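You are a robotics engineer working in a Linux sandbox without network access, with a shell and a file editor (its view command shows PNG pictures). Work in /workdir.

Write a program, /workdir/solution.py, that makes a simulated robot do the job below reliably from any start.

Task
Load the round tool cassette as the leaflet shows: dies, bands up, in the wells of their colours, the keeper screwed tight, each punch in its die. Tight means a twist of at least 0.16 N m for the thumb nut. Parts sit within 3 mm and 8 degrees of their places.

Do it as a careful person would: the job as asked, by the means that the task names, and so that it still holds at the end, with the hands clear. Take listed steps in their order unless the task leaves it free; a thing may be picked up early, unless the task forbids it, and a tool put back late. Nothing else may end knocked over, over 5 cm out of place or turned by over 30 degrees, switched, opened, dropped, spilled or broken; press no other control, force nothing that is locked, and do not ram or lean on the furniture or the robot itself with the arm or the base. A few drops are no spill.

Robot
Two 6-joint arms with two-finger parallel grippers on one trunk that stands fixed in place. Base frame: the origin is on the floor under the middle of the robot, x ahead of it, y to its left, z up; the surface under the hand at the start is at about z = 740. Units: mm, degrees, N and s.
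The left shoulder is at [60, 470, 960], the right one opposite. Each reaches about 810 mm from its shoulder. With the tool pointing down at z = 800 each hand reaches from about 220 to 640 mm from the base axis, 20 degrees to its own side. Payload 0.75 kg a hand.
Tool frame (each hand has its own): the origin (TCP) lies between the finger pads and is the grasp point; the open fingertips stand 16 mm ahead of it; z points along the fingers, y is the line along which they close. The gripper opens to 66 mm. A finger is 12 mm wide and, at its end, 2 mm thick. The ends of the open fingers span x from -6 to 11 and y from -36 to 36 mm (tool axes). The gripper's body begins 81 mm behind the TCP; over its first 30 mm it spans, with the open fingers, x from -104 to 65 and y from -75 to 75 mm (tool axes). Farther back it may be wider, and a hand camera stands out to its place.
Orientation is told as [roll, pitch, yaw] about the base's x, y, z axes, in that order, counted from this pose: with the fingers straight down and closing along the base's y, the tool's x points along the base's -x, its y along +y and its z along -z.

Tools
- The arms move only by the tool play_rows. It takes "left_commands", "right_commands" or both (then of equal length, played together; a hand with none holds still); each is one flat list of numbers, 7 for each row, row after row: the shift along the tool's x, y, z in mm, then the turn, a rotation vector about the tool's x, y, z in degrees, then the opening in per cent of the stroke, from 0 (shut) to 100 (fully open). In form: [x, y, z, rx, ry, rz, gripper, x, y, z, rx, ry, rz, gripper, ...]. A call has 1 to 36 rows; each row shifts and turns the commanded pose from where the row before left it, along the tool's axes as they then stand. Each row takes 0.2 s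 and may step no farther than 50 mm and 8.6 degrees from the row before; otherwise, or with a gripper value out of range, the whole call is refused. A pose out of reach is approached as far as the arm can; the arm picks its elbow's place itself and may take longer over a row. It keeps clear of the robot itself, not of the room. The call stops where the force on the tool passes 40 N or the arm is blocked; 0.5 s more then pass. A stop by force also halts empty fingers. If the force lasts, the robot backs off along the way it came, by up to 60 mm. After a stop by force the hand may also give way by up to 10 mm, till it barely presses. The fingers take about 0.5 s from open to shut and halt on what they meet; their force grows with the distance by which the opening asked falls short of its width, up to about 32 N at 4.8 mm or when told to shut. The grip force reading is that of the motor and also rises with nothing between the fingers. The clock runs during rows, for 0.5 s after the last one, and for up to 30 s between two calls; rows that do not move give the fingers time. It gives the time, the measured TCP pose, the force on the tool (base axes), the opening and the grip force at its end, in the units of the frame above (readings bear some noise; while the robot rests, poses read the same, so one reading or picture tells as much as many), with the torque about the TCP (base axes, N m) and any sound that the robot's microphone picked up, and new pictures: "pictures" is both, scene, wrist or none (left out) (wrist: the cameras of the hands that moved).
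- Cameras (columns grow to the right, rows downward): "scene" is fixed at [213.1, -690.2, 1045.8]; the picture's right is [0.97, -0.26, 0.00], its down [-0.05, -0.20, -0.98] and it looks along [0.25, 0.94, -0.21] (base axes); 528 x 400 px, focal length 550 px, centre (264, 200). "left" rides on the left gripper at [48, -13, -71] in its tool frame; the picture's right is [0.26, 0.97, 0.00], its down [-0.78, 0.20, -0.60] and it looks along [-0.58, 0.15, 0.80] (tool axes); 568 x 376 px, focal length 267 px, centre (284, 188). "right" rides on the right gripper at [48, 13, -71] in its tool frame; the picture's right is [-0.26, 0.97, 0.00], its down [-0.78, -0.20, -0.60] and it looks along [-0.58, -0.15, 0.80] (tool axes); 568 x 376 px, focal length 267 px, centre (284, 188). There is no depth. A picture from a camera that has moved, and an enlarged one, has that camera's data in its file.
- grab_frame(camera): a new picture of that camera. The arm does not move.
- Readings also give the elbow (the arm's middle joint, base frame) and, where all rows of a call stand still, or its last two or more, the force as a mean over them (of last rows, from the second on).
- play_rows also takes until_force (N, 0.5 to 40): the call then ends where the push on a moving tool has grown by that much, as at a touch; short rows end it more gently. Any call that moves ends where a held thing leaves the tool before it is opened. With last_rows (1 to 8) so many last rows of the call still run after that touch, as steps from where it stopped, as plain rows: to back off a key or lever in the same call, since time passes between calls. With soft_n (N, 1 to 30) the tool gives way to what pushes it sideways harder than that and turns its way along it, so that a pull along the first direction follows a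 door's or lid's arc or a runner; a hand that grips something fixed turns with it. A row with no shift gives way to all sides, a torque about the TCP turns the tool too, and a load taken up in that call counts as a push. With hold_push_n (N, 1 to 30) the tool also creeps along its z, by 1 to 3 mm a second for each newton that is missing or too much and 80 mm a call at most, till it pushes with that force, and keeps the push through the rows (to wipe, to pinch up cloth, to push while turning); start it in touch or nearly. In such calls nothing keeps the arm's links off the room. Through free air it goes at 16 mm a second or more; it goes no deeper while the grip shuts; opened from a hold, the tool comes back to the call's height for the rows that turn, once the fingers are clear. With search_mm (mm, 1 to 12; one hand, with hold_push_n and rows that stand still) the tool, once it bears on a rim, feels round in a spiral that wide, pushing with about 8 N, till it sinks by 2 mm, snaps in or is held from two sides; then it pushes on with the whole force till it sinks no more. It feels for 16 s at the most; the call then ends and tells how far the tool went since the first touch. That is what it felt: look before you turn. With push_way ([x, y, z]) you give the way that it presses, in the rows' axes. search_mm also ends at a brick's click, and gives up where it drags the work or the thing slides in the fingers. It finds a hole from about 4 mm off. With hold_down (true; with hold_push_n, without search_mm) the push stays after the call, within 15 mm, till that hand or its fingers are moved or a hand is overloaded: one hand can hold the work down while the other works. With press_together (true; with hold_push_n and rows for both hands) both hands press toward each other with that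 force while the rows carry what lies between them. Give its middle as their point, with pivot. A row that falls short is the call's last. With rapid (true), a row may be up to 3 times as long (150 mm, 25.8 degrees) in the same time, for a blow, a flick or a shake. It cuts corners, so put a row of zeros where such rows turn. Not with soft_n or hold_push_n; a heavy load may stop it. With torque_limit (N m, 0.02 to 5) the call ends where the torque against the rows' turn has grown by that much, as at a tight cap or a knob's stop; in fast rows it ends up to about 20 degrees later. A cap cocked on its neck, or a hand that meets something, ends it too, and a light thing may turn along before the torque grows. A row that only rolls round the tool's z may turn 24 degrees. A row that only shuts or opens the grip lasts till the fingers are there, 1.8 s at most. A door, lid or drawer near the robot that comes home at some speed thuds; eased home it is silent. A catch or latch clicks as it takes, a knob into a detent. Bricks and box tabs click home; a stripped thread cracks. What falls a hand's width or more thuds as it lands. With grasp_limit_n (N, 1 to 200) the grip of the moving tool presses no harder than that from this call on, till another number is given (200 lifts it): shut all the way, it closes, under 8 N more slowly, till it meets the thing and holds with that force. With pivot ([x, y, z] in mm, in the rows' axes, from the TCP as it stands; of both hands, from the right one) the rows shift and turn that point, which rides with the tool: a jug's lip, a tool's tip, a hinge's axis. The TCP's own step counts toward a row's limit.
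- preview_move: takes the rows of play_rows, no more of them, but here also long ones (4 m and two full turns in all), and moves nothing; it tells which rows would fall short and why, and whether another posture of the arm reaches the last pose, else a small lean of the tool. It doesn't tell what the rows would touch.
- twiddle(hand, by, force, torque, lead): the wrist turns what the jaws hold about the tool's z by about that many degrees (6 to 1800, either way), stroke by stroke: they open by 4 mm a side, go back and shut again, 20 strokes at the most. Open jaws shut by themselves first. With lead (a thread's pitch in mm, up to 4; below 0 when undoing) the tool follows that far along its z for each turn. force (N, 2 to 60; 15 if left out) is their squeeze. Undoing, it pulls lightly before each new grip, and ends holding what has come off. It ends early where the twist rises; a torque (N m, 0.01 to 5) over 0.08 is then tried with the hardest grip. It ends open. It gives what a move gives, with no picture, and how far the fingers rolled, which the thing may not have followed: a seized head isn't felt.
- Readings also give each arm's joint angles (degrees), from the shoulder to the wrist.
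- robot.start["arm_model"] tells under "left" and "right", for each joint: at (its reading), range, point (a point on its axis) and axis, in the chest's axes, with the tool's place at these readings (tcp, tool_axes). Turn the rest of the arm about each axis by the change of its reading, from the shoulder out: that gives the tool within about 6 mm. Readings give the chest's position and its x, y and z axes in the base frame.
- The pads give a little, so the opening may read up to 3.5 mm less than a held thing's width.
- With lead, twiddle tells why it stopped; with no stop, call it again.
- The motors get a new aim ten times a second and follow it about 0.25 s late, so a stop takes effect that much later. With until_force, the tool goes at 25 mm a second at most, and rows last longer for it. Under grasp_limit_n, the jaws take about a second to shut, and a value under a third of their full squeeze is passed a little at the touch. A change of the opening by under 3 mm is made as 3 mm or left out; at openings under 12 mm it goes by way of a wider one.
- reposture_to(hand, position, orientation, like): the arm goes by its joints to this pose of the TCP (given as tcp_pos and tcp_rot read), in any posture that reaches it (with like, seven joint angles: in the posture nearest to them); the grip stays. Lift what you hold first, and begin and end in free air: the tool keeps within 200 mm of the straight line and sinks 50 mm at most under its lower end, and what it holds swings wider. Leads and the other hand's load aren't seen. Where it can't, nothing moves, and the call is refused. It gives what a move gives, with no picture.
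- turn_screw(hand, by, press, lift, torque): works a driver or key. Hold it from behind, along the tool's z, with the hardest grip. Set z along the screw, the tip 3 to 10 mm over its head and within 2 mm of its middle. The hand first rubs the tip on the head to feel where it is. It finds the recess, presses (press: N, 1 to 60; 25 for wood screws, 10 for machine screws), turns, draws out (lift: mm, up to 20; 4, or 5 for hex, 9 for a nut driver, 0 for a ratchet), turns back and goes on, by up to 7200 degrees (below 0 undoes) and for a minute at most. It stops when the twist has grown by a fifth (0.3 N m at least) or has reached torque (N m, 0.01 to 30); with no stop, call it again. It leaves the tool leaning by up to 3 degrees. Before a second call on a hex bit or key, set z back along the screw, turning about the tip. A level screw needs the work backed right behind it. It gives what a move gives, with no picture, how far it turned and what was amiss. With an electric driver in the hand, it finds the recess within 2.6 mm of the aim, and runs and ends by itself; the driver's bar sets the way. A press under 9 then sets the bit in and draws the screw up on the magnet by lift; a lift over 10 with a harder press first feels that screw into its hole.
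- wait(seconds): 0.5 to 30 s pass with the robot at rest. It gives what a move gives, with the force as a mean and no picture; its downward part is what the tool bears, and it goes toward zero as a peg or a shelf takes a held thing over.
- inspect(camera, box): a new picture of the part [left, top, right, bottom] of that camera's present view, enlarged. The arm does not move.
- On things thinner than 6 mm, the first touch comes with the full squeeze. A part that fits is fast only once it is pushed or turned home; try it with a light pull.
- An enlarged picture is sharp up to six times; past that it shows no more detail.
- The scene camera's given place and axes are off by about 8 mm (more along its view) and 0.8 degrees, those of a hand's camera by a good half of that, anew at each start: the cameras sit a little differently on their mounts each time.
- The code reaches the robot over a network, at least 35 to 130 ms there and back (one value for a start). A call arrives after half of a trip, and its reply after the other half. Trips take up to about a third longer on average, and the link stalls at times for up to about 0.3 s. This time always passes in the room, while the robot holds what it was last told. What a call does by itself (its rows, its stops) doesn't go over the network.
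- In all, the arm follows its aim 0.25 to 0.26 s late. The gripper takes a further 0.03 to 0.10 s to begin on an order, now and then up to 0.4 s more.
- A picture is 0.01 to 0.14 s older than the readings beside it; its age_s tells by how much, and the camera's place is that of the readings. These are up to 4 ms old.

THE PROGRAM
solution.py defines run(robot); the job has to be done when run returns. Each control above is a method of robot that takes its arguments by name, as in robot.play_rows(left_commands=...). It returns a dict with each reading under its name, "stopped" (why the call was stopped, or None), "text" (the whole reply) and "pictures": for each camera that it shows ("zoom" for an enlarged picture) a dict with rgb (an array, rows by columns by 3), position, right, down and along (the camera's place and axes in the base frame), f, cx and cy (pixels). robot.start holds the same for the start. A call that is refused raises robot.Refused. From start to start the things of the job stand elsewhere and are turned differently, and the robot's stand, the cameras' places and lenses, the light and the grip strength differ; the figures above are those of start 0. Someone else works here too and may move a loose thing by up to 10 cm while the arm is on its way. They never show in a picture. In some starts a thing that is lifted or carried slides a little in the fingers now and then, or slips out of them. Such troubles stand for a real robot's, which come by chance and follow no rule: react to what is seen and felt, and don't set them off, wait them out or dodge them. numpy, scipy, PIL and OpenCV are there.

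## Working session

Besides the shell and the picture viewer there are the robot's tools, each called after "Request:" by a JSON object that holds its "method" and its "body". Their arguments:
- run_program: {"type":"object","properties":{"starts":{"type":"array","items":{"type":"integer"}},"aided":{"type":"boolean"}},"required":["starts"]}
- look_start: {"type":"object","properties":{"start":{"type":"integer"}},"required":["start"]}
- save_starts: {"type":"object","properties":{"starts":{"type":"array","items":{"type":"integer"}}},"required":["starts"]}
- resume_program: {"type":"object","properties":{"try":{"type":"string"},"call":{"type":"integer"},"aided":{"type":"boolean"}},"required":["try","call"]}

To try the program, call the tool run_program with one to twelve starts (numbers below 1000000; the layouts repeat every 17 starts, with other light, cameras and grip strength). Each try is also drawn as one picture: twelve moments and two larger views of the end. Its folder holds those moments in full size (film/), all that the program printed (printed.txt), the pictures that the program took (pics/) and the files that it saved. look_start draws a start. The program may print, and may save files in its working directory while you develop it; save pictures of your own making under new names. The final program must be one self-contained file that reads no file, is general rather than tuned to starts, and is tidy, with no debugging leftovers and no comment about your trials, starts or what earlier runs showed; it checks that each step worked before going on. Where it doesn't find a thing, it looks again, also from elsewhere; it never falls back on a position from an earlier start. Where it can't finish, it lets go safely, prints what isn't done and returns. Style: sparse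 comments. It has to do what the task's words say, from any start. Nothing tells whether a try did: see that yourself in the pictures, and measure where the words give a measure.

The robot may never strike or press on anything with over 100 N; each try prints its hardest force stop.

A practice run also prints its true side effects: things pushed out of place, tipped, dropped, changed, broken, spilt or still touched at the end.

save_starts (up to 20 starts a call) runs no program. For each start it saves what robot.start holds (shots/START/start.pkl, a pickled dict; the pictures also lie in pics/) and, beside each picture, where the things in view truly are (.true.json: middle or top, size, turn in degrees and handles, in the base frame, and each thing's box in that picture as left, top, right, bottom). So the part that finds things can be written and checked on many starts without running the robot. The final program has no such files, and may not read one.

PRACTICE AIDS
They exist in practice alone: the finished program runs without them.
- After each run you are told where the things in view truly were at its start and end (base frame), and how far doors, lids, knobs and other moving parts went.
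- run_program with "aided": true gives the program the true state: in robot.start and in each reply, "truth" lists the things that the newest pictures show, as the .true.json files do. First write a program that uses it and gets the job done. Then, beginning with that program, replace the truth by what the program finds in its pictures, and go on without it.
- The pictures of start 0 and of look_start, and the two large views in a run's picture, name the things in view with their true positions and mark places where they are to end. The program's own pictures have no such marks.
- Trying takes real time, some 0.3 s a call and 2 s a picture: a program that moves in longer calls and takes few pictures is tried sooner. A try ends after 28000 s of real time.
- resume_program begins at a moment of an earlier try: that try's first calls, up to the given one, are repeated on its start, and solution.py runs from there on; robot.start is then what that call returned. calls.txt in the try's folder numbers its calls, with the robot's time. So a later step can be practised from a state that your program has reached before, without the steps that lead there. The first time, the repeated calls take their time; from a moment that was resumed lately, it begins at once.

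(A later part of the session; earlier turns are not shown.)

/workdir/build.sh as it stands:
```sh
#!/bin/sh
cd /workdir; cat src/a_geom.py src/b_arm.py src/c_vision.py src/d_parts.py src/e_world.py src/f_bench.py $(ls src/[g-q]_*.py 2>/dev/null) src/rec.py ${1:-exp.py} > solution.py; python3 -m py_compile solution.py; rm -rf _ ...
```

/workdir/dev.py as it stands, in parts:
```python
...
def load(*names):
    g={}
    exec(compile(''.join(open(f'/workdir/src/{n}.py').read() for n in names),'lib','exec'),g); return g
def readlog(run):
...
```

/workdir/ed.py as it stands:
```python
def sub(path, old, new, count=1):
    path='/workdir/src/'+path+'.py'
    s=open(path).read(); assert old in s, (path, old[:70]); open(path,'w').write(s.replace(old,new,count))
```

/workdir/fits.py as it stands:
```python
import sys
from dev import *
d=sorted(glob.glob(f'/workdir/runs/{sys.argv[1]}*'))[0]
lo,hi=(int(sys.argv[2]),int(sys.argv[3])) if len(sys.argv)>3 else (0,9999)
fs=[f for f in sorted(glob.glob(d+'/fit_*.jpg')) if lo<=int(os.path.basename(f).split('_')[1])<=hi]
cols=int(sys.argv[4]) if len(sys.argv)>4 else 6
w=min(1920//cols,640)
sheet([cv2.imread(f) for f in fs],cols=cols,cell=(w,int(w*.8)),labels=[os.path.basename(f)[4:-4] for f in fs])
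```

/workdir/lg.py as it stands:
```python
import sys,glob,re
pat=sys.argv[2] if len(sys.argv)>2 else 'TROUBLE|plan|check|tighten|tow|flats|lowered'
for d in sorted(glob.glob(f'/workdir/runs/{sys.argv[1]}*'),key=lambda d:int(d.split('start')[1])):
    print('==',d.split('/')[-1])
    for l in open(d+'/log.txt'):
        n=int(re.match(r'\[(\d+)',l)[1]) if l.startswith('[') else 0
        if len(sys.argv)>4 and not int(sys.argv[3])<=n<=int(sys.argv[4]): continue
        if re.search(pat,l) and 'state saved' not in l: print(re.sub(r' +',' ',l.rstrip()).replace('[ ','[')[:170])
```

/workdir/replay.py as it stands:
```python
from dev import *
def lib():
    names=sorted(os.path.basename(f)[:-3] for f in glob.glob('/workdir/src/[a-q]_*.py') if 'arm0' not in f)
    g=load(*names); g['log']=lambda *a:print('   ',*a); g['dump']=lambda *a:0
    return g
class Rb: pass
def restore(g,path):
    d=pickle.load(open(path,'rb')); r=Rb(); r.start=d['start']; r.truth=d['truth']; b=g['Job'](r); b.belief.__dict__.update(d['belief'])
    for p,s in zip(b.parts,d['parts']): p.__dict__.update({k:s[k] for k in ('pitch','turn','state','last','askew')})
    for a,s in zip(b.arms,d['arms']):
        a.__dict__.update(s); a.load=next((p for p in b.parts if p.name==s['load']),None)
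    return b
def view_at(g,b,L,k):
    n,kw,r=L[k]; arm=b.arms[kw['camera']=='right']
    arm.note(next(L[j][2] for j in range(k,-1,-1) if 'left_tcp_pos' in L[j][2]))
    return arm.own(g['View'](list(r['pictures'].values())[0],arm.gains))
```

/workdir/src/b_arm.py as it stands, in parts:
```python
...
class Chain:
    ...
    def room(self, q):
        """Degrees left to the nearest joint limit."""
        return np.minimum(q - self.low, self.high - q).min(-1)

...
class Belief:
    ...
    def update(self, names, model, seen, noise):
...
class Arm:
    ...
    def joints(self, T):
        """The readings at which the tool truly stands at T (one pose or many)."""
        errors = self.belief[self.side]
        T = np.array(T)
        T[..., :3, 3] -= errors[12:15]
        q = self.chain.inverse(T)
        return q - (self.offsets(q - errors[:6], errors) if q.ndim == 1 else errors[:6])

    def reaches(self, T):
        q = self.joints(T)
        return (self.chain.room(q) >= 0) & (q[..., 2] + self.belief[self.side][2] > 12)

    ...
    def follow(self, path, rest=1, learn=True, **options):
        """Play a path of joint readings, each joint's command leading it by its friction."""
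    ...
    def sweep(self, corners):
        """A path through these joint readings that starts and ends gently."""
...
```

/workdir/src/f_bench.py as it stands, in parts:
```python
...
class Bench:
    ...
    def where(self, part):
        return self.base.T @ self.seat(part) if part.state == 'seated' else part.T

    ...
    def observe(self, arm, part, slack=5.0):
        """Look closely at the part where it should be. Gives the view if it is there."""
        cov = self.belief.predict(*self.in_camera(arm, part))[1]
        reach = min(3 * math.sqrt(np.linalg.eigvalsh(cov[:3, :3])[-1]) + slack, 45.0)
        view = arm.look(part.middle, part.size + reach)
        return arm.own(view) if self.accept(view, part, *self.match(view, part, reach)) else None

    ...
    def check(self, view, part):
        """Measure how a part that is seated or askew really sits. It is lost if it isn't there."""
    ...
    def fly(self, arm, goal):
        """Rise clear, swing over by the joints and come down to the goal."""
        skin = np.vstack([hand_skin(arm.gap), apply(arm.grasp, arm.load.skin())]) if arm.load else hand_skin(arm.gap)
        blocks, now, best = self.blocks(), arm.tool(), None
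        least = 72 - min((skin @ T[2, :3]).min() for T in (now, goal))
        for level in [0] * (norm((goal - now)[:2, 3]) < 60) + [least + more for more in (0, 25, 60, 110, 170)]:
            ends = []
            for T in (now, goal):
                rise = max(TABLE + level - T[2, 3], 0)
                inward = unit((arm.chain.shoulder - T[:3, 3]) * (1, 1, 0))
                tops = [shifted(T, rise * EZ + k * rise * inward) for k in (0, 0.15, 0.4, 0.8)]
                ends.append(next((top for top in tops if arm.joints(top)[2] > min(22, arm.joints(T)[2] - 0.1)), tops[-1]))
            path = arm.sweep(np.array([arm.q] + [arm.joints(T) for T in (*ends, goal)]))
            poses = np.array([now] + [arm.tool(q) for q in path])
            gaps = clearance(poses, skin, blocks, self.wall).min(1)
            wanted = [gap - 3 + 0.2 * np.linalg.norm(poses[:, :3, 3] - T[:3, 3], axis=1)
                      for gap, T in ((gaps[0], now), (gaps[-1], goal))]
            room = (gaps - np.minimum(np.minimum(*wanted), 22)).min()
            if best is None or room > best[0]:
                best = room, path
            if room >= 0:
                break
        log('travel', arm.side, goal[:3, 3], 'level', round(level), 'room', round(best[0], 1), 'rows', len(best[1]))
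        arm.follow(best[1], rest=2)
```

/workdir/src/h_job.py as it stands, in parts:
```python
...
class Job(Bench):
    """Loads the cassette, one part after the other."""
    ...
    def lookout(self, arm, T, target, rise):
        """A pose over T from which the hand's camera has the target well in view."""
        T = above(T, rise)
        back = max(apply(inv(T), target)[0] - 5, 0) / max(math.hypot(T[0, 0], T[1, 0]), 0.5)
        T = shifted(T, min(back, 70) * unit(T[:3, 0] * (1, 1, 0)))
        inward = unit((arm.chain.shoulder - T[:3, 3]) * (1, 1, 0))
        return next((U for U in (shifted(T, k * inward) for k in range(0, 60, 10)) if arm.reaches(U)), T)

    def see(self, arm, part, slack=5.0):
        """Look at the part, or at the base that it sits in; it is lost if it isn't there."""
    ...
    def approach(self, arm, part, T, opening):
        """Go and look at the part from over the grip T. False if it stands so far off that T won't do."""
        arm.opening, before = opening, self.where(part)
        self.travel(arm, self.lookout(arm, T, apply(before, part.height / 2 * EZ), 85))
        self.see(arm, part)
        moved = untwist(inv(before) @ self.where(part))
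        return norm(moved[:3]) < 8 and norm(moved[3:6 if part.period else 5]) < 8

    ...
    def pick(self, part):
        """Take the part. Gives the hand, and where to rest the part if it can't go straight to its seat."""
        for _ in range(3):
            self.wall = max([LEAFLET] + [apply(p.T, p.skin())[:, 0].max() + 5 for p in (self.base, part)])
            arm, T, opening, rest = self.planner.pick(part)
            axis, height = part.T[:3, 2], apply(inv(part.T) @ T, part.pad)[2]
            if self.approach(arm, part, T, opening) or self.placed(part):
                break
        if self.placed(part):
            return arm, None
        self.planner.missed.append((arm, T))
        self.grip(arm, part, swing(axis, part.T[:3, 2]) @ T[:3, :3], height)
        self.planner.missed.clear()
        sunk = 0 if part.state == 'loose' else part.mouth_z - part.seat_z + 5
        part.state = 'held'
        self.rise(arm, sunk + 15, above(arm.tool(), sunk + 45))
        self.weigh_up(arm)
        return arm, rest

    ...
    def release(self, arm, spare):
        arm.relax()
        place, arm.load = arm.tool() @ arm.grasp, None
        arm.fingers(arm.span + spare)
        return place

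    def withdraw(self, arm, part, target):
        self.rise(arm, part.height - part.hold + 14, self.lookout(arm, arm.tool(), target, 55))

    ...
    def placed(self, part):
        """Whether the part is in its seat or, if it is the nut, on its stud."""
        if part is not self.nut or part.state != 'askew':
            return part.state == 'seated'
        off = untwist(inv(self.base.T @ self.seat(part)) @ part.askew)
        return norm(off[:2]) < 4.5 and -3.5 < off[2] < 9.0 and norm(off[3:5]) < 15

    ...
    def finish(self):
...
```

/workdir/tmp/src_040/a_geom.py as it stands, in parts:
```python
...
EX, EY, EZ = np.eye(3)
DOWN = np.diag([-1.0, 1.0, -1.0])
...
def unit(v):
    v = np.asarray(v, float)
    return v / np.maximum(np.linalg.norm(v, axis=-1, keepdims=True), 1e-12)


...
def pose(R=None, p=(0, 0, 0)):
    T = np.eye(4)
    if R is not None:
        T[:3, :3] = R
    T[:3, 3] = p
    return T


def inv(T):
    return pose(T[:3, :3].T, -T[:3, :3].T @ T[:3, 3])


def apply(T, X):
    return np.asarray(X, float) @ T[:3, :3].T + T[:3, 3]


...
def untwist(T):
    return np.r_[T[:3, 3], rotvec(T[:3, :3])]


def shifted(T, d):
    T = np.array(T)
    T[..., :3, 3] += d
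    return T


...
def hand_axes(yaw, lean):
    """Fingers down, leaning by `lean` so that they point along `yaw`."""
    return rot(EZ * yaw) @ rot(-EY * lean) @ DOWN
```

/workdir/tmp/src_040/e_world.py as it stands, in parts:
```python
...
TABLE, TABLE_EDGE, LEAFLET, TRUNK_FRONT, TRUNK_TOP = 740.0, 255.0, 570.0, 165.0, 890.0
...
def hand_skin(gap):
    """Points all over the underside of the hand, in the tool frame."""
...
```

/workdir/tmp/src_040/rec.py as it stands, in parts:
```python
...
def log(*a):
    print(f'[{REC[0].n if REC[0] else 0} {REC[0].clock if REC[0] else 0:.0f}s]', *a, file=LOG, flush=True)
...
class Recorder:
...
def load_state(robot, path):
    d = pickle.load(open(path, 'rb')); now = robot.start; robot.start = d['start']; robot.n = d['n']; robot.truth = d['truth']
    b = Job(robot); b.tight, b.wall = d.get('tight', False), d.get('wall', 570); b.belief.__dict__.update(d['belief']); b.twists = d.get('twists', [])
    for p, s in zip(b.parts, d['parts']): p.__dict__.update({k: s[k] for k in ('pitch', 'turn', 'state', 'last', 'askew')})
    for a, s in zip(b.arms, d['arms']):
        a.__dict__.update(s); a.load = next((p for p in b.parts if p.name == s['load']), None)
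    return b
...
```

View /workdir/tmp/m.png

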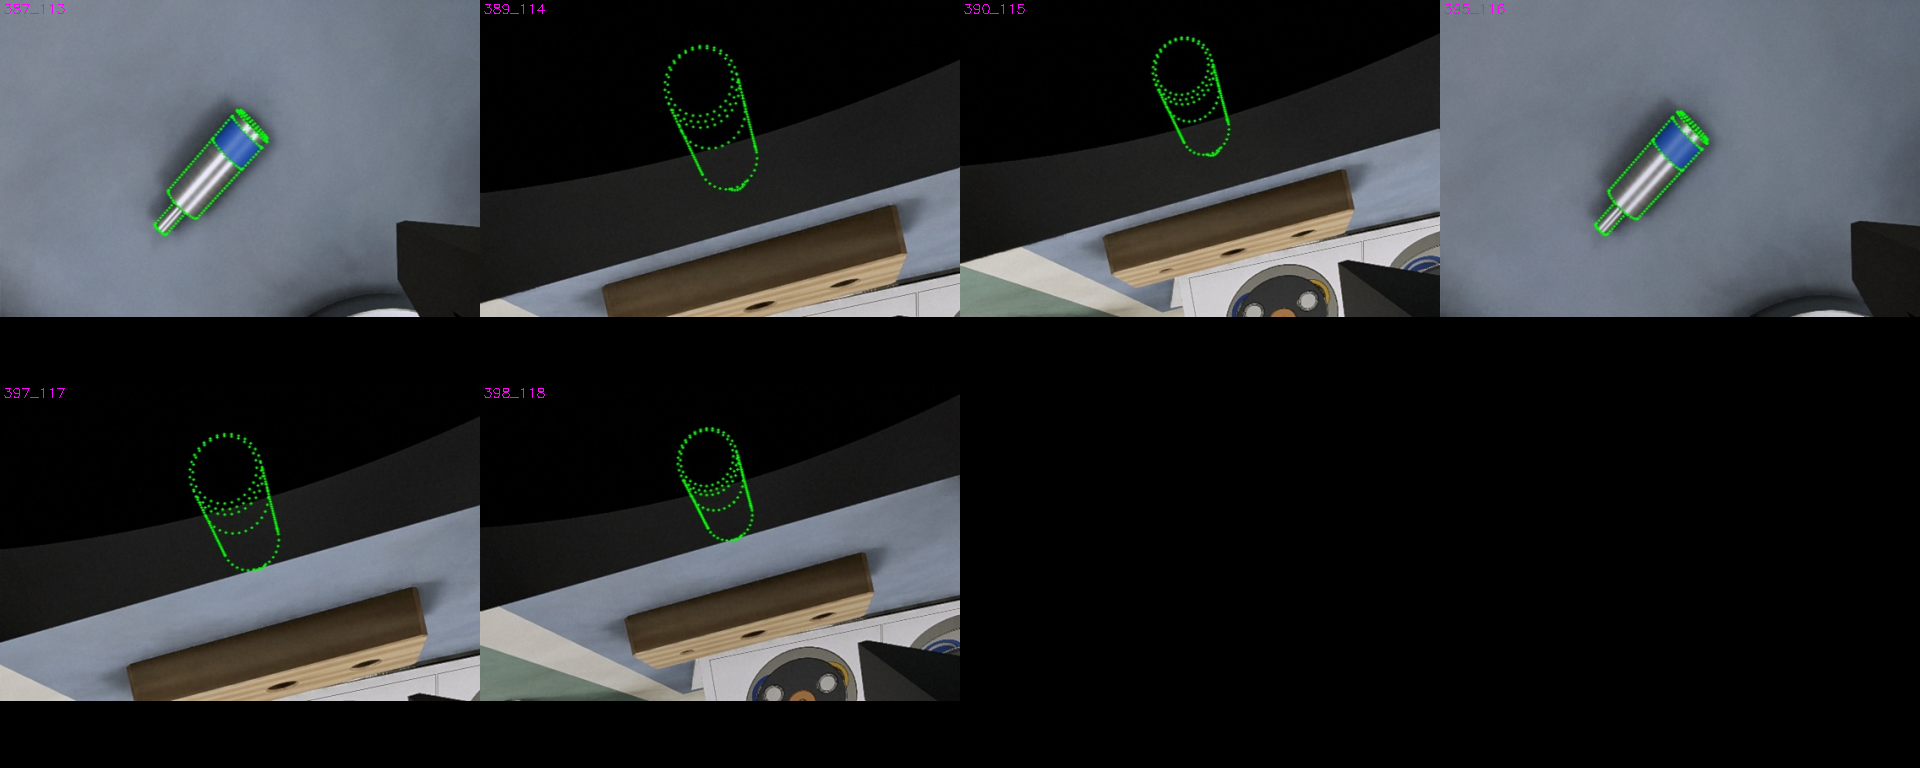

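```bash
cd /workdir && cat > t59.py <<'E'
from dev import *
g=load('a_geom','b_arm','c_vision','d_parts','e_world'); globals().update(g)
for run in sorted(glob.glob('runs/04[03]*')+glob.glob('runs/039*')):
    if 'out of reach' not in open(run+'/log.txt').read(): continue
    L=readlog(run[5:]); 
    for n,(name,kw,r) in enumerate(L):
        if 'out of reach' in r.get('text','') or (run.endswith('043_start347') and n in (301,388,396)):
            side='left' if 'left_commands' in kw or kw.get('camera')=='left' else 'right'
            if side+'_tcp_pos' not in r: continue
            T=pose(Rotation.from_euler('xyz',r[side+'_tcp_rot'],degrees=True).as_matrix()@DOWN,r[side+'_tcp_pos'])
            X=apply(T,hand_skin(40)); X=X[X[:,2]<890]
            print(run[5:],n,side,T[:3,3],r[side+'_tcp_rot'],'min x',X[X[:,0].argmin()] if len(X) else None,[l[:330] for l in r['text'].split('\n') if 'out of reach' in l])
E
python3 t59.py; grep -n "TRUNK" src/*.py
```

```text
043_start347 297 left [245.4 -34.5 830.8] [3.2, -51.1, -3.6] min x [132.47 -59.55 836.95] ["left hand out of reach, approached as far as the arm can: row 18 (row 18: the arm would meet the robot's body; short by 4.0 mm and 0.0 degrees)"]
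043_start347 302 left [266.6 -34.1 828.4] [0.1, -50.1, -1.0] min x [153.91 -59.3  837.52] ["left hand out of reach, approached as far as the arm can: row 2 (row 2: the arm would meet the robot's body; short by 20.0 mm and 0.0 degrees)"]
043_start347 306 right [224.3 -34.7 834.4] [-0.3, -52.5, -1.4] min x [111.02 -58.46 838.92] ["right hand out of reach, approached as far as the arm can: row 16 (row 16: the arm would meet the robot's body; short by 9.0 mm and 1.0 degrees)"]
043_start347 388 right [222.  -27.4 838.2] [4.9, -53.5, -5.0] min x [108.9 -52.4 839.1] []
043_start347 396 right [224.5 -27.5 838.4] [4.6, -53.2, -4.4] min x [111.56 -53.2  839.99] []
src/e_world.py:3:TABLE, TABLE_EDGE, LEAFLET, TRUNK_FRONT, TRUNK_TOP = 740.0, 255.0, 570.0, 165.0, 890.0
src/e_world.py:95:    gap = np.minimum(gap, np.maximum(x - TRUNK_FRONT, z - TRUNK_TOP))
```

```bash
cd /workdir && python3 - <<'E'
from ed import sub
sub('h_job','''        """A pose over T from which the hand's camera has the target well in view."""
''','''        """A pose over T, clear of the trunk, from which the hand's camera has the target well in view."""
''')
sub('h_job','''        inward = unit((arm.chain.shoulder - T[:3, 3]) * (1, 1, 0))
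        return next((U''','''        x, _, z = apply(T, hand_skin(arm.gap)).T
        T = shifted(T, np.max(TRUNK_FRONT - 10 - x[z < TRUNK_TOP], initial=0) * EX)
        inward = unit((arm.chain.shoulder - T[:3, 3]) * (1, 1, 0))
        return next((U''')
sub('h_job','''            if self.approach(arm, part, T, opening) or self.placed(part):
                break
        if self.placed(part):
            return arm, None
        self.planner.missed.append((arm, T))
''','''            self.planner.missed.append((arm, T))
            if self.approach(arm, part, T, opening) or self.placed(part):
                break
            self.planner.missed.pop()
        if self.placed(part):
            return arm, None
''')
E
cat > exp2.py <<'E'


def run(robot):
    job = load_state(Recorder(robot), '/workdir/runs/043_start347/state_295.pkl')
    job.load()
    job.finish()
E
./build.sh exp2.py; python3 lg.py 043_start355 'TROUBLE|fit base|TRUTH base' 160 200 | cut -c1-140
```

```text
== 043_start355
[169 224s] fit base 0 0.39 miss [0.17 -0.29 0.86 -0.04 0.25 0.14] surprise 1.5
[170 224s] fit base 0 0.41 miss [0.16 -0.31 0.65 -0.09 0.16 0.25] surprise 1.2
[170 224s] TROUBLE the base is not where it was
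[172 229s] TRUTH base [371.0, 25.0, 769.0] 180.0 0 | believed lost 0 [0. 0. 29.] 0
[176 237s] fit base 0 0.53 miss [-1.52 1.08 0.17 0.44 0.76 -0.32] surprise 1.9
[176 237s] TRUTH base [371.0, 25.0, 769.0] 180.0 0 | believed loose 0 [374.4 21.03 769.25] -180
[194 280s] TRUTH base [371.0, 25.0, 769.0] 180.0 0 | believed loose 0 [375.18 21.78 769.28] -180
```

Request:
{"method": "resume_program", "body": {"try": "043_start347", "call": 295, "aided": true}}

```text
start 347: the program ran to its end; ended at 767 s after 142 calls; force stops 0; side effects: none; picture: runs/044_start347/film.png
truly, at the start (base frame, mm): cassette base middle [378.0, 126.0, 769.0], turned -100.0 degrees; red upsetting die middle [318.0, 356.0, 753.0], turned -41.0 degrees; red upsetting punch middle [530.0, 166.0, 771.0], turned 178.0 degrees; yellow hexagon die middle [396.0, 297.0, 753.0], turned -2.0 degrees; yellow hexagon punch middle [531.0, 113.0, 771.0], turned -125.0 degrees; blue piercing die middle [503.0, 328.0, 753.0], turned -164.0 degrees; blue piercing punch middle [257.0, -130.0, 771.0], turned -76.0 degrees; keeper disc middle [392.0, -38.0, 748.0], turned -1.0 degrees; thumb nut middle [286.0, -7.0, 748.0], turned -115.0 degrees; punch stand middle [510.0, -35.0, 752.0], turned -90.0 degrees; carbide segment middle [345.0, -287.0, 754.0], turned 110.0 degrees; carbide segment middle [410.0, -287.0, 754.0], turned -110.0 degrees; carbide segment middle [345.0, -345.0, 754.0], turned -10.0 degrees; carbide segment middle [475.0, -287.0, 754.0], turned 40.0 degrees; carbide segment middle [410.0, -345.0, 754.0], turned 10.0 degrees; leaflet middle [752.0, 95.0, 873.0], turned -103.0 degrees
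truly, at the end (base frame, mm): cassette base middle [377.0, 126.0, 769.0], turned -100.0 degrees; red upsetting die middle [409.0, 120.0, 759.0], turned -54.0 degrees; red upsetting punch middle [409.0, 120.0, 787.0], turned -167.0 degrees; yellow hexagon die middle [366.0, 157.0, 759.0], turned -10.0 degrees; yellow hexagon punch middle [366.0, 157.0, 787.0], turned -129.0 degrees; blue piercing die middle [356.0, 100.0, 759.0], turned 136.0 degrees; blue piercing punch middle [356.0, 100.0, 787.0], turned -146.0 degrees; keeper disc middle [377.0, 126.0, 780.0], turned 20.0 degrees; thumb nut middle [377.0, 126.0, 797.0], turned -93.0 degrees; carbide segment middle [345.0, -345.0, 754.0], turned -10.0 degrees; flanged casing middle [415.0, -470.0, 757.0], turned -90.0 degrees; carbide segment middle [410.0, -345.0, 754.0], turned 10.0 degrees; carbide segment middle [345.0, -287.0, 754.0], turned 110.0 degrees; carbide segment middle [410.0, -287.0, 754.0], turned -110.0 degrees; carbide segment middle [475.0, -345.0, 754.0], turned 175.0 degrees; clamp ring middle [415.0, -595.0, 748.0], turned -70.0 degrees
left hand: out of reach
right hand: out of reach
left hand: out of reach
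right hand: out of reach
left hand: out of reach
right hand: out of reach
left hand: out of reach
right hand: out of reach
left hand: out of reach
right hand: out of reach
The cassette is loaded.
```

```bash
cd /workdir && cat > t59.py <<'E'
from dev import *
g=load('a_geom','b_arm','c_vision','d_parts','e_world'); globals().update(g)
for run in ('043_start347','044_start347'):
    L=readlog(run); prev={}
    for n,(name,kw,r) in enumerate(L):
        if 'out of reach' in r.get('text',''):
            side='left' if 'left_commands' in kw else 'right'
            T=pose(Rotation.from_euler('xyz',r[side+'_tcp_rot'],degrees=True).as_matrix()@DOWN,r[side+'_tcp_pos'])
            P=prev[side]
            print(n,side,len(kw[side+'_commands'])//7,'from',P[:3,3],'to',T[:3,3],r[side+'_tcp_rot'],'wrist',apply(T,(0,0,-180)),'elbow',r[side+'_elbow'],[l[50:250] for l in r['text'].split('\n') if 'out of reach' in l])
        for s in ('left','right'):
            if s+'_tcp_pos' in r: prev[s]=pose(Rotation.from_euler('xyz',r[s+'_tcp_rot'],degrees=True).as_matrix()@DOWN,r[s+'_tcp_pos'])
E
python3 t59.py; python3 lg.py 044 'plan' | cut -c1-120; python3 fits.py 043_start355 160 176 4
```

```text
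297 left 20 from [ 263.7  444.5 1093.9] to [245.4 -34.5 830.8] [3.2, -51.1, -3.6] wrist [105.18 -35.75 943.66] elbow [75.0, 212.1, 1124.0] ["rm can: row 18 (row 18: the arm would meet the robot's body; short by 4.0 mm and 0.0 degrees)"]
302 left 7 from [245.2 -32.9 843.9] to [266.6 -34.1 828.4] [0.1, -50.1, -1.0] wrist [128.53 -32.   943.86] elbow [86.9, 214.0, 1126.1] ["rm can: row 2 (row 2: the arm would meet the robot's body; short by 20.0 mm and 0.0 degrees)"]
306 right 19 from [ 269.9 -437.6 1095.9] to [224.3 -34.7 834.4] [-0.3, -52.5, -1.4] wrist [ 81.56 -30.27 943.98] elbow [62.9, -244.2, 1165.9] ["arm can: row 16 (row 16: the arm would meet the robot's body; short by 9.0 mm and 1.0 degrees)"]
2 left 20 from [ 263.7  444.5 1093.9] to [268.9 -34.2 830.4] [3.2, -51.1, -3.7] wrist [128.68 -35.2  943.26] elbow [87.1, 212.0, 1123.1] ["rm can: row 18 (row 18: the arm would meet the robot's body; short by 4.0 mm and 0.0 degrees)"]
6 right 19 from [ 270.7 -437.2 1096. ] to [267.7 -34.2 834.5] [0.5, -52.5, -1.7] wrist [124.92 -31.53 944.07] elbow [85.1, -244.9, 1165.0] ["arm can: row 16 (row 16: the arm would meet the robot's body; short by 9.0 mm and 1.0 degrees)"]
30 left 7 from [261.9 -39.  843.9] to [272.9 -37.7 833.7] [-1.6, -51.5, 0.1] wrist [132.08 -32.92 945.71] elbow [89.0, 214.9, 1125.9] ["rm can: row 1 (row 1: the arm would meet the robot's body; short by 7.0 mm and 0.0 degrees)"]
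34 right 19 from [ 269.1 -435.4 1090.5] to [272.1 -26.2 836.1] [1.2, -54.1, -2.0] wrist [126.28 -24.88 941.62] elbow [85.9, -240.1, 1160.1] ["arm can: row 17 (row 17: the arm would meet the robot's body; short by 8.0 mm and 1.0 degrees)"]
56 left 6 from [264.2 -30.2 831.3] to [264.7 -31.6 829. ] [2.3, -50.1, -3.9] wrist [126.55 -29.42 944.37] elbow [86.0, 215.9, 1128.0] ["rm can: row 1 (row 1: the arm would meet the robot's body; short by 20.0 mm and 0.0 degrees)"]
60 right 19 from [ 270.  -437.6 1088.9] to [267.  -26.3 835.6] [2.4, -53.7, -3.3] wrist [121.87 -25.48 942.07] elbow [84.1, -241.0, 1161.0] ["arm can: row 17 (row 17: the arm would meet the robot's body; short by 7.0 mm and 1.0 degrees)"]
82 left 7 from [257.4 -48.3 844.1] to [267.7 -47.6 835.2] [-2.1, -52.2, -0.1] wrist [125.58 -40.76 945.45] elbow [84.9, 211.0, 1120.0] ["rm can: row 1 (row 1: the arm would meet the robot's body; short by 10.0 mm and 1.0 degrees)"]
86 right 19 from [ 268.5 -439.7 1087.8] to [261.  -23.4 836.3] [4.5, -54.0, -4.6] wrist [115.16 -25.83 941.78] elbow [80.1, -240.9, 1162.0] ["arm can: row 17 (row 17: the arm would meet the robot's body; short by 4.0 mm and 0.0 degrees)"]
108 left 6 from [268.  -30.3 834.2] to [273.4 -31.7 828.6] [2.3, -50.3, -3.0] wrist [134.83 -31.67 943.49] elbow [90.1, 214.0, 1125.0] ["rm can: row 1 (row 1: the arm would meet the robot's body; short by 14.0 mm and 0.0 degrees)"]
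114 right 6 from [257.9 -20.4 836.2] to [264.1 -20.8 828.6] [4.7, -49.2, -4.0] wrist [127.6  -26.04 945.82] elbow [87.0, -244.0, 1163.8] ["arm can: row 1 (row 1: the arm would meet the robot's body; short by 15.0 mm and 0.0 degrees)"]
== 044_start347
[295 442s] plan blue punch left cost 13.6 lean 50 yaw 0 open 40.0 rest None
[299 460s] plan blue punch right cost 16.9 lean 55 yaw 0 open 40.0 rest None
[303 476s] plan blue punch right cost 20.2 lean 0 yaw 0 open 40.0 rest (array([376., -30., 749.]), 90)
[321 502s] plan blue punch left cost 13.8 lean 50 yaw 0 open 40.0 rest None
[327 520s] plan blue punch right cost 16.9 lean 55 yaw 0 open 40.0 rest None
[331 537s] plan blue punch right cost 22.2 lean 0 yaw 0 open 40.0 rest (array([376., -30., 749.]), 90)
[347 561s] plan blue punch left cost 13.4 lean 50 yaw 0 open 40.0 rest None
[353 579s] plan blue punch right cost 16.8 lean 55 yaw 0 open 40.0 rest None
[357 596s] plan blue punch right cost 24.2 lean 0 yaw 0 open 40.0 rest (array([376., -30., 749.]), 90)
[373 620s] plan blue punch left cost 13.3 lean 50 yaw 0 open 40.0 rest None
[379 638s] plan blue punch right cost 16.9 lean 55 yaw 0 open 40.0 rest None
[383 656s] plan blue punch right cost 26.2 lean 0 yaw 0 open 40.0 rest (array([376., -30., 749.]), 90)
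[399 680s] plan blue punch left cost 13.1 lean 50 yaw 0 open 40.0 rest None
[405 699s] plan blue punch right cost 16.7 lean 50 yaw 0 open 40.0 rest None
[411 717s] plan blue punch left cost 28.1 lean 50 yaw 0 open 40.0 rest None
```

View /workdir/tmp/m.png

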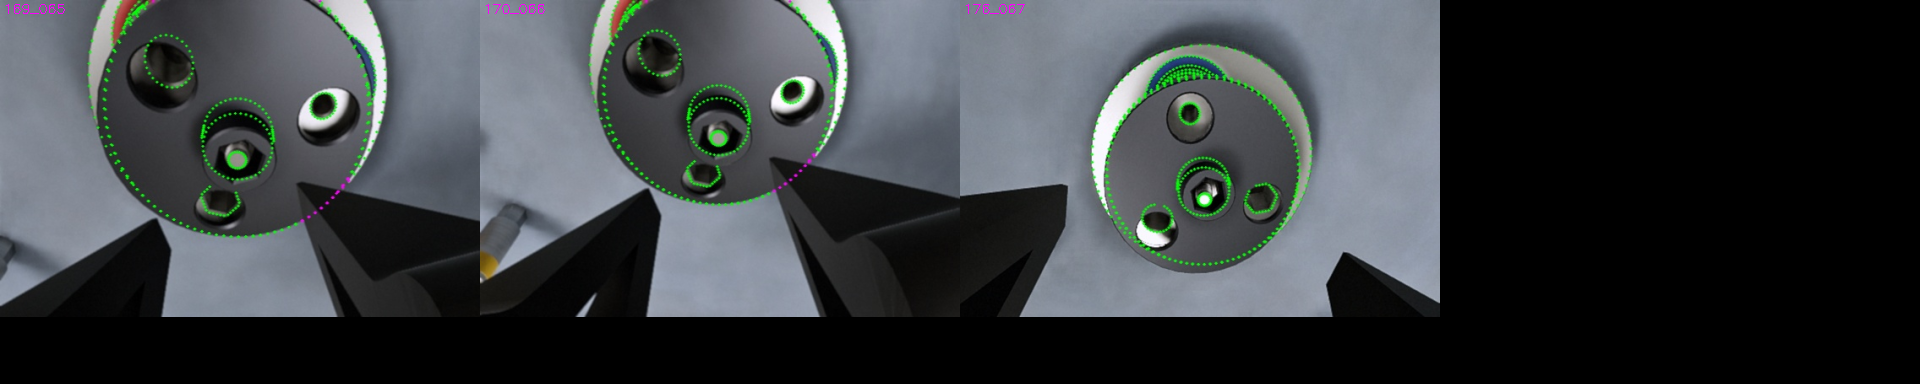

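```bash
cd /workdir && python3 - <<'E'
from ed import sub
sub('b_arm','''    def reaches(self, T):
        q = self.joints(T)
        return (self.chain.room(q) >= 0) & (q[..., 2] + self.belief[self.side][2] > 12)
''','''    def reaches(self, T):
        """Whether the joints allow the pose, with the wrist clear of the trunk."""
        q, wrist = self.joints(T), T[..., :3, 3] - self.chain.hand * T[..., :3, 2]
        clear = (wrist[..., 0] > TRUNK_FRONT + 25) | (wrist[..., 2] > TRUNK_TOP + 65)
        return clear & (self.chain.room(q) >= 0) & (q[..., 2] + self.belief[self.side][2] > 12)
''')
sub('h_job','''        return next((U for U in (shifted(T, k * inward) for k in range(0, 60, 10)) if arm.reaches(U)), T)
''','''        return next(filter(arm.reaches, (shifted(T, k * way) for k in range(0, 60, 10) for way in (inward, EZ))), T)
''')
E
./build.sh exp2.py; python3 lg.py 043_start355 '.' 150 216 | grep -v 'travel\|put\|TRUTH base' | cut -c1-140 | head -50; (timeout 500 python3 t13.py 2>&1 | tail -20 | cut -c1-200)
```

```text
== 043_start355
[151 196s] fit keeper 0 0.69 miss [0.87 -0.62 0.96 -0.3 -0.3 -0.17] surprise 4.4
[152 198s] at grip [-0.1 0.38 0.12]
[155 201s] held keeper 0.64 [-0.23 -0.12 -0.19 0.53 0.02 -0.18] gap 25.5
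[155 201s] TRUTH keeper [382.0, -254.0, 791.0] 128.0 0 | believed held 0 [0. 0. 8.5] 0
[157 205s] fit base 0 0.63 miss [-1.17 0.03 -0.95 0.51 -0.23 0.45] surprise 2.2
[159 208s] held keeper 0.66 [-0.02 -0.04 -0.04 -0.2 0.14 -0.12] gap 25.5
[160 210s] hover [0.74 0.49 0.54] [0.16 -0.29 0.13]
[162 212s] hover [-0.3 -0.75 -1.52] [-0.27 -0.05 0.1 ]
[163 214s] lowered 6.0 [1.01 -0.17 11.34] [2.9, 3.8, 8.4]
[164 218s] lowered 6.0 [0.14 0.05 7.26] [-2.8, -4.3, 1.0]
[165 220s] lowered -5.0 [2.27 0.48 4.87] [-11.7, -17.4, 8.1]
[169 224s] fit base 0 0.39 miss [0.17 -0.29 0.86 -0.04 0.25 0.14] surprise 1.5
[170 224s] fit base 0 0.41 miss [0.16 -0.31 0.65 -0.09 0.16 0.25] surprise 1.2
[170 224s] TROUBLE the base is not where it was
[172 229s] TRUTH keeper [371.0, 26.0, 787.0] 180.0 9 | believed seated 0 [371.23 22.1 781.06] 60
[176 237s] confirm base [(0.53, 0), (0.38, 0)] [373.16 21.76 740. 180. ]
[176 237s] fit base 0 0.53 miss [-1.52 1.08 0.17 0.44 0.76 -0.32] surprise 1.9
[176 237s] TRUTH nut [577.0, -178.0, 748.0] -46.0 0 | believed loose 0 [575.41 -178.41 749.05] -3
[176 237s] plan nut right cost 10.3 lean -15 yaw -143 open 41.0 rest (array([375., -210., 740.]), 0)
[179 256s] fit nut 0 0.8 miss [-0.2 2.38 5.81 -0.36 -1.04 0.78] surprise 3.0
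[181 258s] fit nut 0 0.66 miss [0.4 -0.17 0.04 -0.07 -0.84 0.6 ] surprise 2.2
[182 260s] at grip [1.03 1.25 1.2 ]
[186 264s] ends 0.75 0.42 0.96
[186 264s] held nut 0.75 [-0.26 0.28 -0.61 0.12 0.4 0.06] gap 29.2
[188 272s] ends 0.79 0.35 0.96
[188 272s] held nut 0.79 [-0.06 -0.39 0.58 -1.15 0.54 -0.03] gap 29.2
[190 276s] down [-1.05 -0.3 1.76 -0.14 0.14 0.25]
[194 280s] fit nut 0 0.77 miss [0.7 -0.51 -1.6 -0.26 -1.18 0.07] surprise 2.3
[194 280s] TRUTH nut [373.0, -210.0, 748.0] 148.0 0 | believed loose 0 [375.96 -210.4 748.64] -170
[194 280s] plan nut right cost 3.6 lean 0 yaw 40 open 52.0 rest None
[196 284s] fit nut 0 0.83 miss [0.34 0.03 -0.97 0.27 0.13 0.03] surprise 1.5
[198 286s] fit nut 0 0.75 miss [-1.1 0.77 -1.89 -0. -0.41 -7.79] surprise 3.1
[199 288s] at grip [-1.21 -0.31 1.73]
[205 294s] ends 0.76 0.38 0.88
[205 294s] held nut 0.76 [-0.05 0.22 0.53 -0.33 0.02 0.04] gap 29.2
[205 294s] TRUTH nut [375.0, -208.0, 793.0] 148.0 0 | believed held 0 [0. 0. 8.] 0
[207 298s] fit base 0 0.52 miss [-4.69 2.94 -3. 0.03 -0.57 -0.17] surprise 3.6
[208 298s] ends 0.8 0.38 0.88
[208 298s] held nut 0.8 [0.08 0.19 -2.02 0.18 0.09 0.05] gap 29.1
[210 300s] fit base 0 0.47 miss [0.06 0.3 -0.78 0.14 0.34 -0.06] surprise 2.1
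[211 300s] ends 0.78 0.37 0.88
[211 300s] held nut 0.78 [-0.13 0.03 -0.11 0.14 0.26 0.04] gap 29.1
[212 302s] hover [0.81 0.61 1.58] [0.32 -0.24 -0.17]
[214 305s] hover [0.01 -0.59 -0.86] [-0.12 -0.15 -0.04]
[215 307s] lowered 2.0 [-0.01 0.25 5.87] [-14.7, -22.6, 3.8]
[216 313s] stroke False 160 True 0.09 [1.34 -1.44 -4. ] 29.1
0 rdi:l2.1/-10 ydi:l0.0/0 bdi:l0.3/5 kke:l2.2/15 nnu:r5.5/-15R0 ypu:l1.9/15 rpu:l0.0/0 bpu:r4.7/30 14.2
1 rdi:l0.1/0 ydi:l3.2/15 bdi:l0.0/0 kke:l0.0/0 nnu:r2.6/0R0 ypu:l0.4/5 rpu:r6.1/0R0 bpu:l0.4/10 13.5
2 rdi:l0.2/0 ydi:l0.0/0 bdi:l0.2/0 kke:l0.7/10 nnu:l0.0/0 ypu:l2.4/20 rpu:l1.0/15 bpu:r4.5/30 12.6
3 rdi:l0.3/0 ydi:l0.1/0 bdi:l0.1/0 kke:l1.6/10 nnu:l4.8/-15R0 ypu:l0.4/0 rpu:r6.2/0R0 bpu:r6.1/0R0 12.4
4 rdi:l1.2/15 ydi:l0.0/0 bdi:l0.1/0 kke:l1.1/10 nnu:l0.0/0 ypu:r6.3/5R0 rpu:l1.3/15 bpu:l1.0/-5 17.6
5 rdi:l2.5/15 ydi:l1.9/20 bdi:r2.9/25 kke:r6.1/0R0 TOW[-23.  19.]left nnu:l0.4/0 ypu:r31.3/40R90 rpu:l6.0/35 bpu:l0.6/10 19.3
6 rdi:l2.9/20 ydi:l0.1/0 bdi:l3.1/25 kke:l3.7/20 nnu:l0.9/0 ypu:l0.1/0 rpu:l1.2/15 bpu:r3.3/25 13.4
7 rdi:l0.1/0 ydi:l0.0/0 bdi:l0.3/0 kke:l1.2/10 nnu:l0.0/0 ypu:l0.7/10 rpu:l0.1/5 bpu:l2.8/20 16.6
8 rdi:l0.2/0 ydi:l0.5/5 bdi:l0.2/0 kke:r0.9/10 nnu:l0.2/0 ypu:r7.1/15 rpu:l0.1/0 bpu:r1.5/20 17.2
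9 rdi:l0.3/0 ydi:l2.8/25 bdi:l4.3/20 kke:r0.0/0 nnu:r0.2/0 ypu:l7.4/15 rpu:r6.0/35 bpu:l1.1/15 18.6
10 rdi:l0.1/0 ydi:l0.3/5 bdi:l0.4/10 kke:r2.5/0R0 nnu:r3.7/10R0 ypu:l5.7/30 rpu:l1.9/15 bpu:l0.1/5 15.0
11 rdi:l0.1/0 ydi:l0.3/0 bdi:l0.1/0 kke:l4.7/20 nnu:l3.9/10R0 ypu:r13.1/40R0 rpu:r3.1/25 bpu:l0.0/0 15.0
12 rdi:l0.4/5 ydi:l1.3/-5 bdi:l0.0/0 kke:r2.6/0R0 nnu:l0.1/0 ypu:l2.0/10 rpu:l0.4/10 bpu:r7.4/20R0 14.8
13 rdi:l1.4/20 ydi:l4.6/30 bdi:l2.5/15 kke:r4.8/5R0 TOW[-54.  45.]left nnu:l0.5/0 ypu:l3.7/20 rpu:r7.4/20R0 bpu:r6.2/0R0 16.1
14 rdi:l0.1/0 ydi:l2.3/20 bdi:l8.6/35 kke:r2.5/0R0 nnu:r2.5/0R0 ypu:r7.7/20R0 rpu:l2.2/20 bpu:r16.1/-30R0 16.1
15 rdi:l0.3/5 ydi:l2.0/15 bdi:l0.1/0 kke:r0.7/5 nnu:r12.4/20R0 ypu:r4.6/25 rpu:r1.5/20 bpu:r0.9/10 15.6
16 rdi:l0.9/10 ydi:l0.0/0 bdi:l0.0/0 kke:l10.7/35 nnu:l2.8/10R0 ypu:r6.3/0R0 rpu:r1.7/20 bpu:r6.5/35 16.8
```

Request:
{"method": "resume_program", "body": {"try": "043_start347", "call": 295, "aided": true}}

```text
start 347: the program ran to its end; ended at 552 s after 54 calls; force stops 0; side effects: none; picture: runs/045_start347/film.png
truly, at the start (base frame, mm): cassette base middle [378.0, 126.0, 769.0], turned -100.0 degrees; red upsetting die middle [318.0, 356.0, 753.0], turned -41.0 degrees; red upsetting punch middle [530.0, 166.0, 771.0], turned 178.0 degrees; yellow hexagon die middle [396.0, 297.0, 753.0], turned -2.0 degrees; yellow hexagon punch middle [531.0, 113.0, 771.0], turned -125.0 degrees; blue piercing die middle [503.0, 328.0, 753.0], turned -164.0 degrees; blue piercing punch middle [257.0, -130.0, 771.0], turned -76.0 degrees; keeper disc middle [392.0, -38.0, 748.0], turned -1.0 degrees; thumb nut middle [286.0, -7.0, 748.0], turned -115.0 degrees; punch stand middle [510.0,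 -35.0, 752.0], turned -90.0 degrees; carbide segment middle [345.0, -287.0, 754.0], turned 110.0 degrees; carbide segment middle [410.0, -287.0, 754.0], turned -110.0 degrees; carbide segment middle [345.0, -345.0, 754.0], turned -10.0 degrees; carbide segment middle [475.0, -287.0, 754.0], turned 40.0 degrees; carbide segment middle [410.0, -345.0, 754.0], turned 10.0 degrees; leaflet middle [752.0, 95.0, 873.0], turned -103.0 degrees
truly, at the end (base frame, mm): cassette base middle [377.0, 126.0, 769.0], turned -100.0 degrees; red upsetting punch middle [409.0, 120.0, 787.0], turned -167.0 degrees; yellow hexagon die middle [366.0, 157.0, 759.0], turned -10.0 degrees; yellow hexagon punch middle [366.0, 157.0, 787.0], turned -129.0 degrees; blue piercing die middle [356.0, 101.0, 759.0], turned 137.0 degrees; blue piercing punch middle [356.0, 101.0, 787.0], turned -117.0 degrees; keeper disc middle [377.0, 126.0, 780.0], turned 20.0 degrees; thumb nut middle [377.0, 126.0, 797.0], turned -93.0 degrees; carbide segment middle [345.0, -345.0, 754.0], turned -10.0 degrees; flanged casing middle [415.0, -470.0, 757.0], turned -90.0 degrees; carbide segment middle [410.0, -345.0, 754.0], turned 10.0 degrees; carbide segment middle [345.0, -287.0, 754.0], turned 110.0 degrees; carbide segment middle [410.0, -287.0, 754.0], turned -110.0 degrees; carbide segment middle [475.0, -345.0, 754.0], turned 175.0 degrees; clamp ring middle [415.0, -595.0, 748.0], turned -70.0 degrees; carbide segment middle [475.0, -287.0, 754.0], turned 40.0 degrees
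left hand: out of reach
right hand: out of reach
The cassette is loaded.
```

```bash
cd /workdir && python3 - <<'E'
from ed import sub
sub('h_job','''        """Leave the held part in its seat, and see how it sits."""
        part = arm.load
        self.release(arm, 9)
        part.state, part.pitch = 'seated', 0
        self.withdraw(arm, part, apply(self.where(part), part.height / 2 * EZ))
        self.check(self.see(arm, self.base), part)
''','''        """Leave the held part in its seat, and see how it sits. If that is badly, the base may not be made out."""
        part, fresh = arm.load, arm.load.state == 'held'
        part.askew, part.state, part.pitch = self.release(arm, 9), 'askew', 0
        self.withdraw(arm, part, part.middle)
        part.state = 'seated'
        view = self.observe(arm, self.base) if fresh else self.see(arm, self.base)
        if view:
            self.check(view, part)
        else:
            part.state = 'askew'
            self.see(arm, part)
''')
E
sed -i "s/('043_start347','044_start347')/('045_start347',)/" t59.py; python3 t59.py; python3 lg.py 045 'plan|travel|TROUBLE' | cut -c1-130
```

```text
4 left 6 from [265.1 -36.5 828.4] to [273.8 -36.8 821.8] [1.7, -46.0, -2.6] wrist [144.27 -36.26 946.78] elbow [95.0, 212.9, 1123.0] ["rm can: row 1 (row 1: the arm would meet the robot's body; short by 12.0 mm and 0.0 degrees)"]
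10 right 6 from [255.2 -24.8 828.3] to [268.1 -23.9 817.6] [2.6, -43.0, -2.2] wrist [145.24 -27.35 949.11] elbow [96.0, -247.0, 1165.7] ["arm can: row 1 (row 1: the arm would meet the robot's body; short by 7.0 mm and 0.0 degrees)"]
== 045_start347
[295 442s] plan blue punch left cost 14.7 lean 45 yaw 0 open 40.0 rest None
[295 442s] travel right [270. -440. 1090.] level 88 room 37.2 rows 16
[296 451s] travel left [266.15 -29.68 843.25] level 89 room 3.0 rows 18
[299 457s] TROUBLE left hand: out of reach
[301 461s] plan blue punch right cost 19.6 lean 45 yaw 0 open 40.0 rest (array([345., -30., 740.]), 0)
[301 461s] travel left [270. 440. 1090.] level 89 room 3.0 rows 18
[302 470s] travel right [266.16 -29.53 843.12] level 89 room 3.0 rows 16
[305 475s] TROUBLE right hand: out of reach
[307 480s] plan blue punch right cost 21.1 lean -5 yaw 0 open 40.0 rest (array([329.5 , -3.15, 749. ]), 90)
[307 480s] travel right [350.43 -29.18 843.64] level 149 room 3.0 rows 11
[316 495s] travel right [342.75 -26.26 802.72] level 0 room 18.9 rows 18
[324 508s] plan blue punch right cost 14.3 lean -40 yaw -60 open 40.0 rest None
[324 508s] travel right [345.98 -40.17 839.51] level 0 room 29.9 rows 26
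[333 526s] travel right [251.36 56.81 881.1 ] level 113 room 0.7 rows 19
[348 546s] travel right [270. -440. 1090.] level 88 room 3.0 rows 19
```

```bash
cd /workdir && cat > exp3.py <<'E'


def run(robot):
    job = Job(Recorder(robot)); arm = job.arms[0]
    arm.follow(arm.sweep(np.array([arm.q, arm.joints(pose(hand_axes(0, 40), (420, 50, 900)))])))
    def ok(w, R):
        T = pose(R, np.array(w) + arm.chain.hand * R[:, 2]); mid = shifted(T, (330 - w[0]) * EX)
        rows = [*untwist(inv(arm.aim) @ mid), 60, *untwist(inv(mid) @ T), 60]
        t = robot.preview_move(left_commands=[float(v) for v in rows])['text']
        ok.t = t
        return 'body' not in t
    print(arm.chain.hand)
    for yaw, lean, y in ((0, 45, -30), (0, 45, 120), (0, 45, 200), (0, 45, 280), (-45, 45, 50), (0, 20, -30)):
        out = []
        for z in (860, 890, 910, 925, 940, 955):
            lo, hi = 60, 300
            for _ in range(6):
                x = (lo + hi) / 2
                lo, hi = (lo, x) if ok((x, y, z), hand_axes(yaw, lean)) else (x, hi)
            out.append((z, round(hi)))
        print(yaw, lean, y, out)
    print(ok.t[:300])
E
./build.sh exp3.py
```

```text
(no output)
```

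Request:
{"method": "run_program", "body": {"starts": [347], "aided": true}}

```text
start 347: the program ran to its end; ended at 18 s after 217 calls; force stops 0; side effects: none; picture: runs/046_start347/film.png
truly, at the start (base frame, mm): cassette base middle [378.0, 126.0, 769.0], turned -100.0 degrees; red upsetting die middle [318.0, 356.0, 753.0], turned -41.0 degrees; red upsetting punch middle [530.0, 166.0, 771.0], turned 178.0 degrees; yellow hexagon die middle [396.0, 297.0, 753.0], turned -2.0 degrees; yellow hexagon punch middle [531.0, 113.0, 771.0], turned -125.0 degrees; blue piercing die middle [503.0, 328.0, 753.0], turned -164.0 degrees; blue piercing punch middle [257.0, -130.0, 771.0], turned -76.0 degrees; keeper disc middle [392.0, -38.0, 748.0], turned -1.0 degrees; thumb nut middle [286.0, -7.0, 748.0], turned -115.0 degrees; punch stand middle [510.0, -35.0, 752.0], turned -90.0 degrees; carbide segment middle [345.0, -287.0, 754.0], turned 110.0 degrees; carbide segment middle [410.0, -287.0, 754.0], turned -110.0 degrees; carbide segment middle [345.0, -345.0, 754.0], turned -10.0 degrees; carbide segment middle [475.0, -287.0, 754.0], turned 40.0 degrees; carbide segment middle [410.0, -345.0, 754.0], turned 10.0 degrees; leaflet middle [752.0, 95.0, 873.0], turned -103.0 degrees
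truly, at the end (base frame, mm): cassette base middle [378.0, 126.0, 769.0], turned -100.0 degrees; red upsetting die middle [318.0, 356.0, 753.0], turned -41.0 degrees; red upsetting punch middle [530.0, 166.0, 771.0], turned 178.0 degrees; yellow hexagon die middle [396.0, 297.0, 753.0], turned -2.0 degrees; yellow hexagon punch middle [531.0, 113.0, 771.0], turned -125.0 degrees; blue piercing die middle [503.0, 328.0, 753.0], turned -164.0 degrees; blue piercing punch middle [257.0, -130.0, 771.0], turned -76.0 degrees; keeper disc middle [392.0, -38.0, 748.0], turned -1.0 degrees; thumb nut middle [286.0, -7.0, 748.0], turned -115.0 degrees; punch stand middle [510.0, -35.0, 752.0], turned -90.0 degrees; leaflet middle [752.0, 95.0, 873.0], turned -103.0 degrees; carbide segment middle [410.0, -287.0, 754.0], turned -110.0 degrees; carbide segment middle [475.0, -287.0, 754.0], turned 40.0 degrees; carbide segment middle [345.0, -287.0, 754.0], turned 110.0 degrees; carbide segment middle [345.0, -345.0, 754.0], turned -10.0 degrees; carbide segment middle [410.0, -345.0, 754.0], turned 10.0 degrees
199.7171499896792
0 45 -30 [(860, 188), (890, 165), (910, 139), (925, 139), (940, 139), (955, 139)]
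0 45 120 [(860, 188), (890, 169), (910, 139), (925, 139), (940, 139), (955, 139)]
0 45 200 [(860, 180), (890, 169), (910, 135), (925, 139), (940, 139), (955, 139)]
0 45 280 [(860, 64), (890, 165), (910, 135), (925, 135), (940, 139), (955, 139)]
-45 45 50 [(860, 188), (890, 184), (910, 184), (925, 172), (940, 161), (955, 158)]
0 20 -30 [(860, 64), (890, 188), (910, 195), (925, 195), (940, 195), (955, 195)]
left hand would fall short: row 2 (row 2: the arm would meet the robot's body; short by 4.0 mm and 0.0 degrees; no clear posture reaches the last pose from here; it does with the tool turned by [-10.0, 11.0, -4.0] degrees about the base axes)
```

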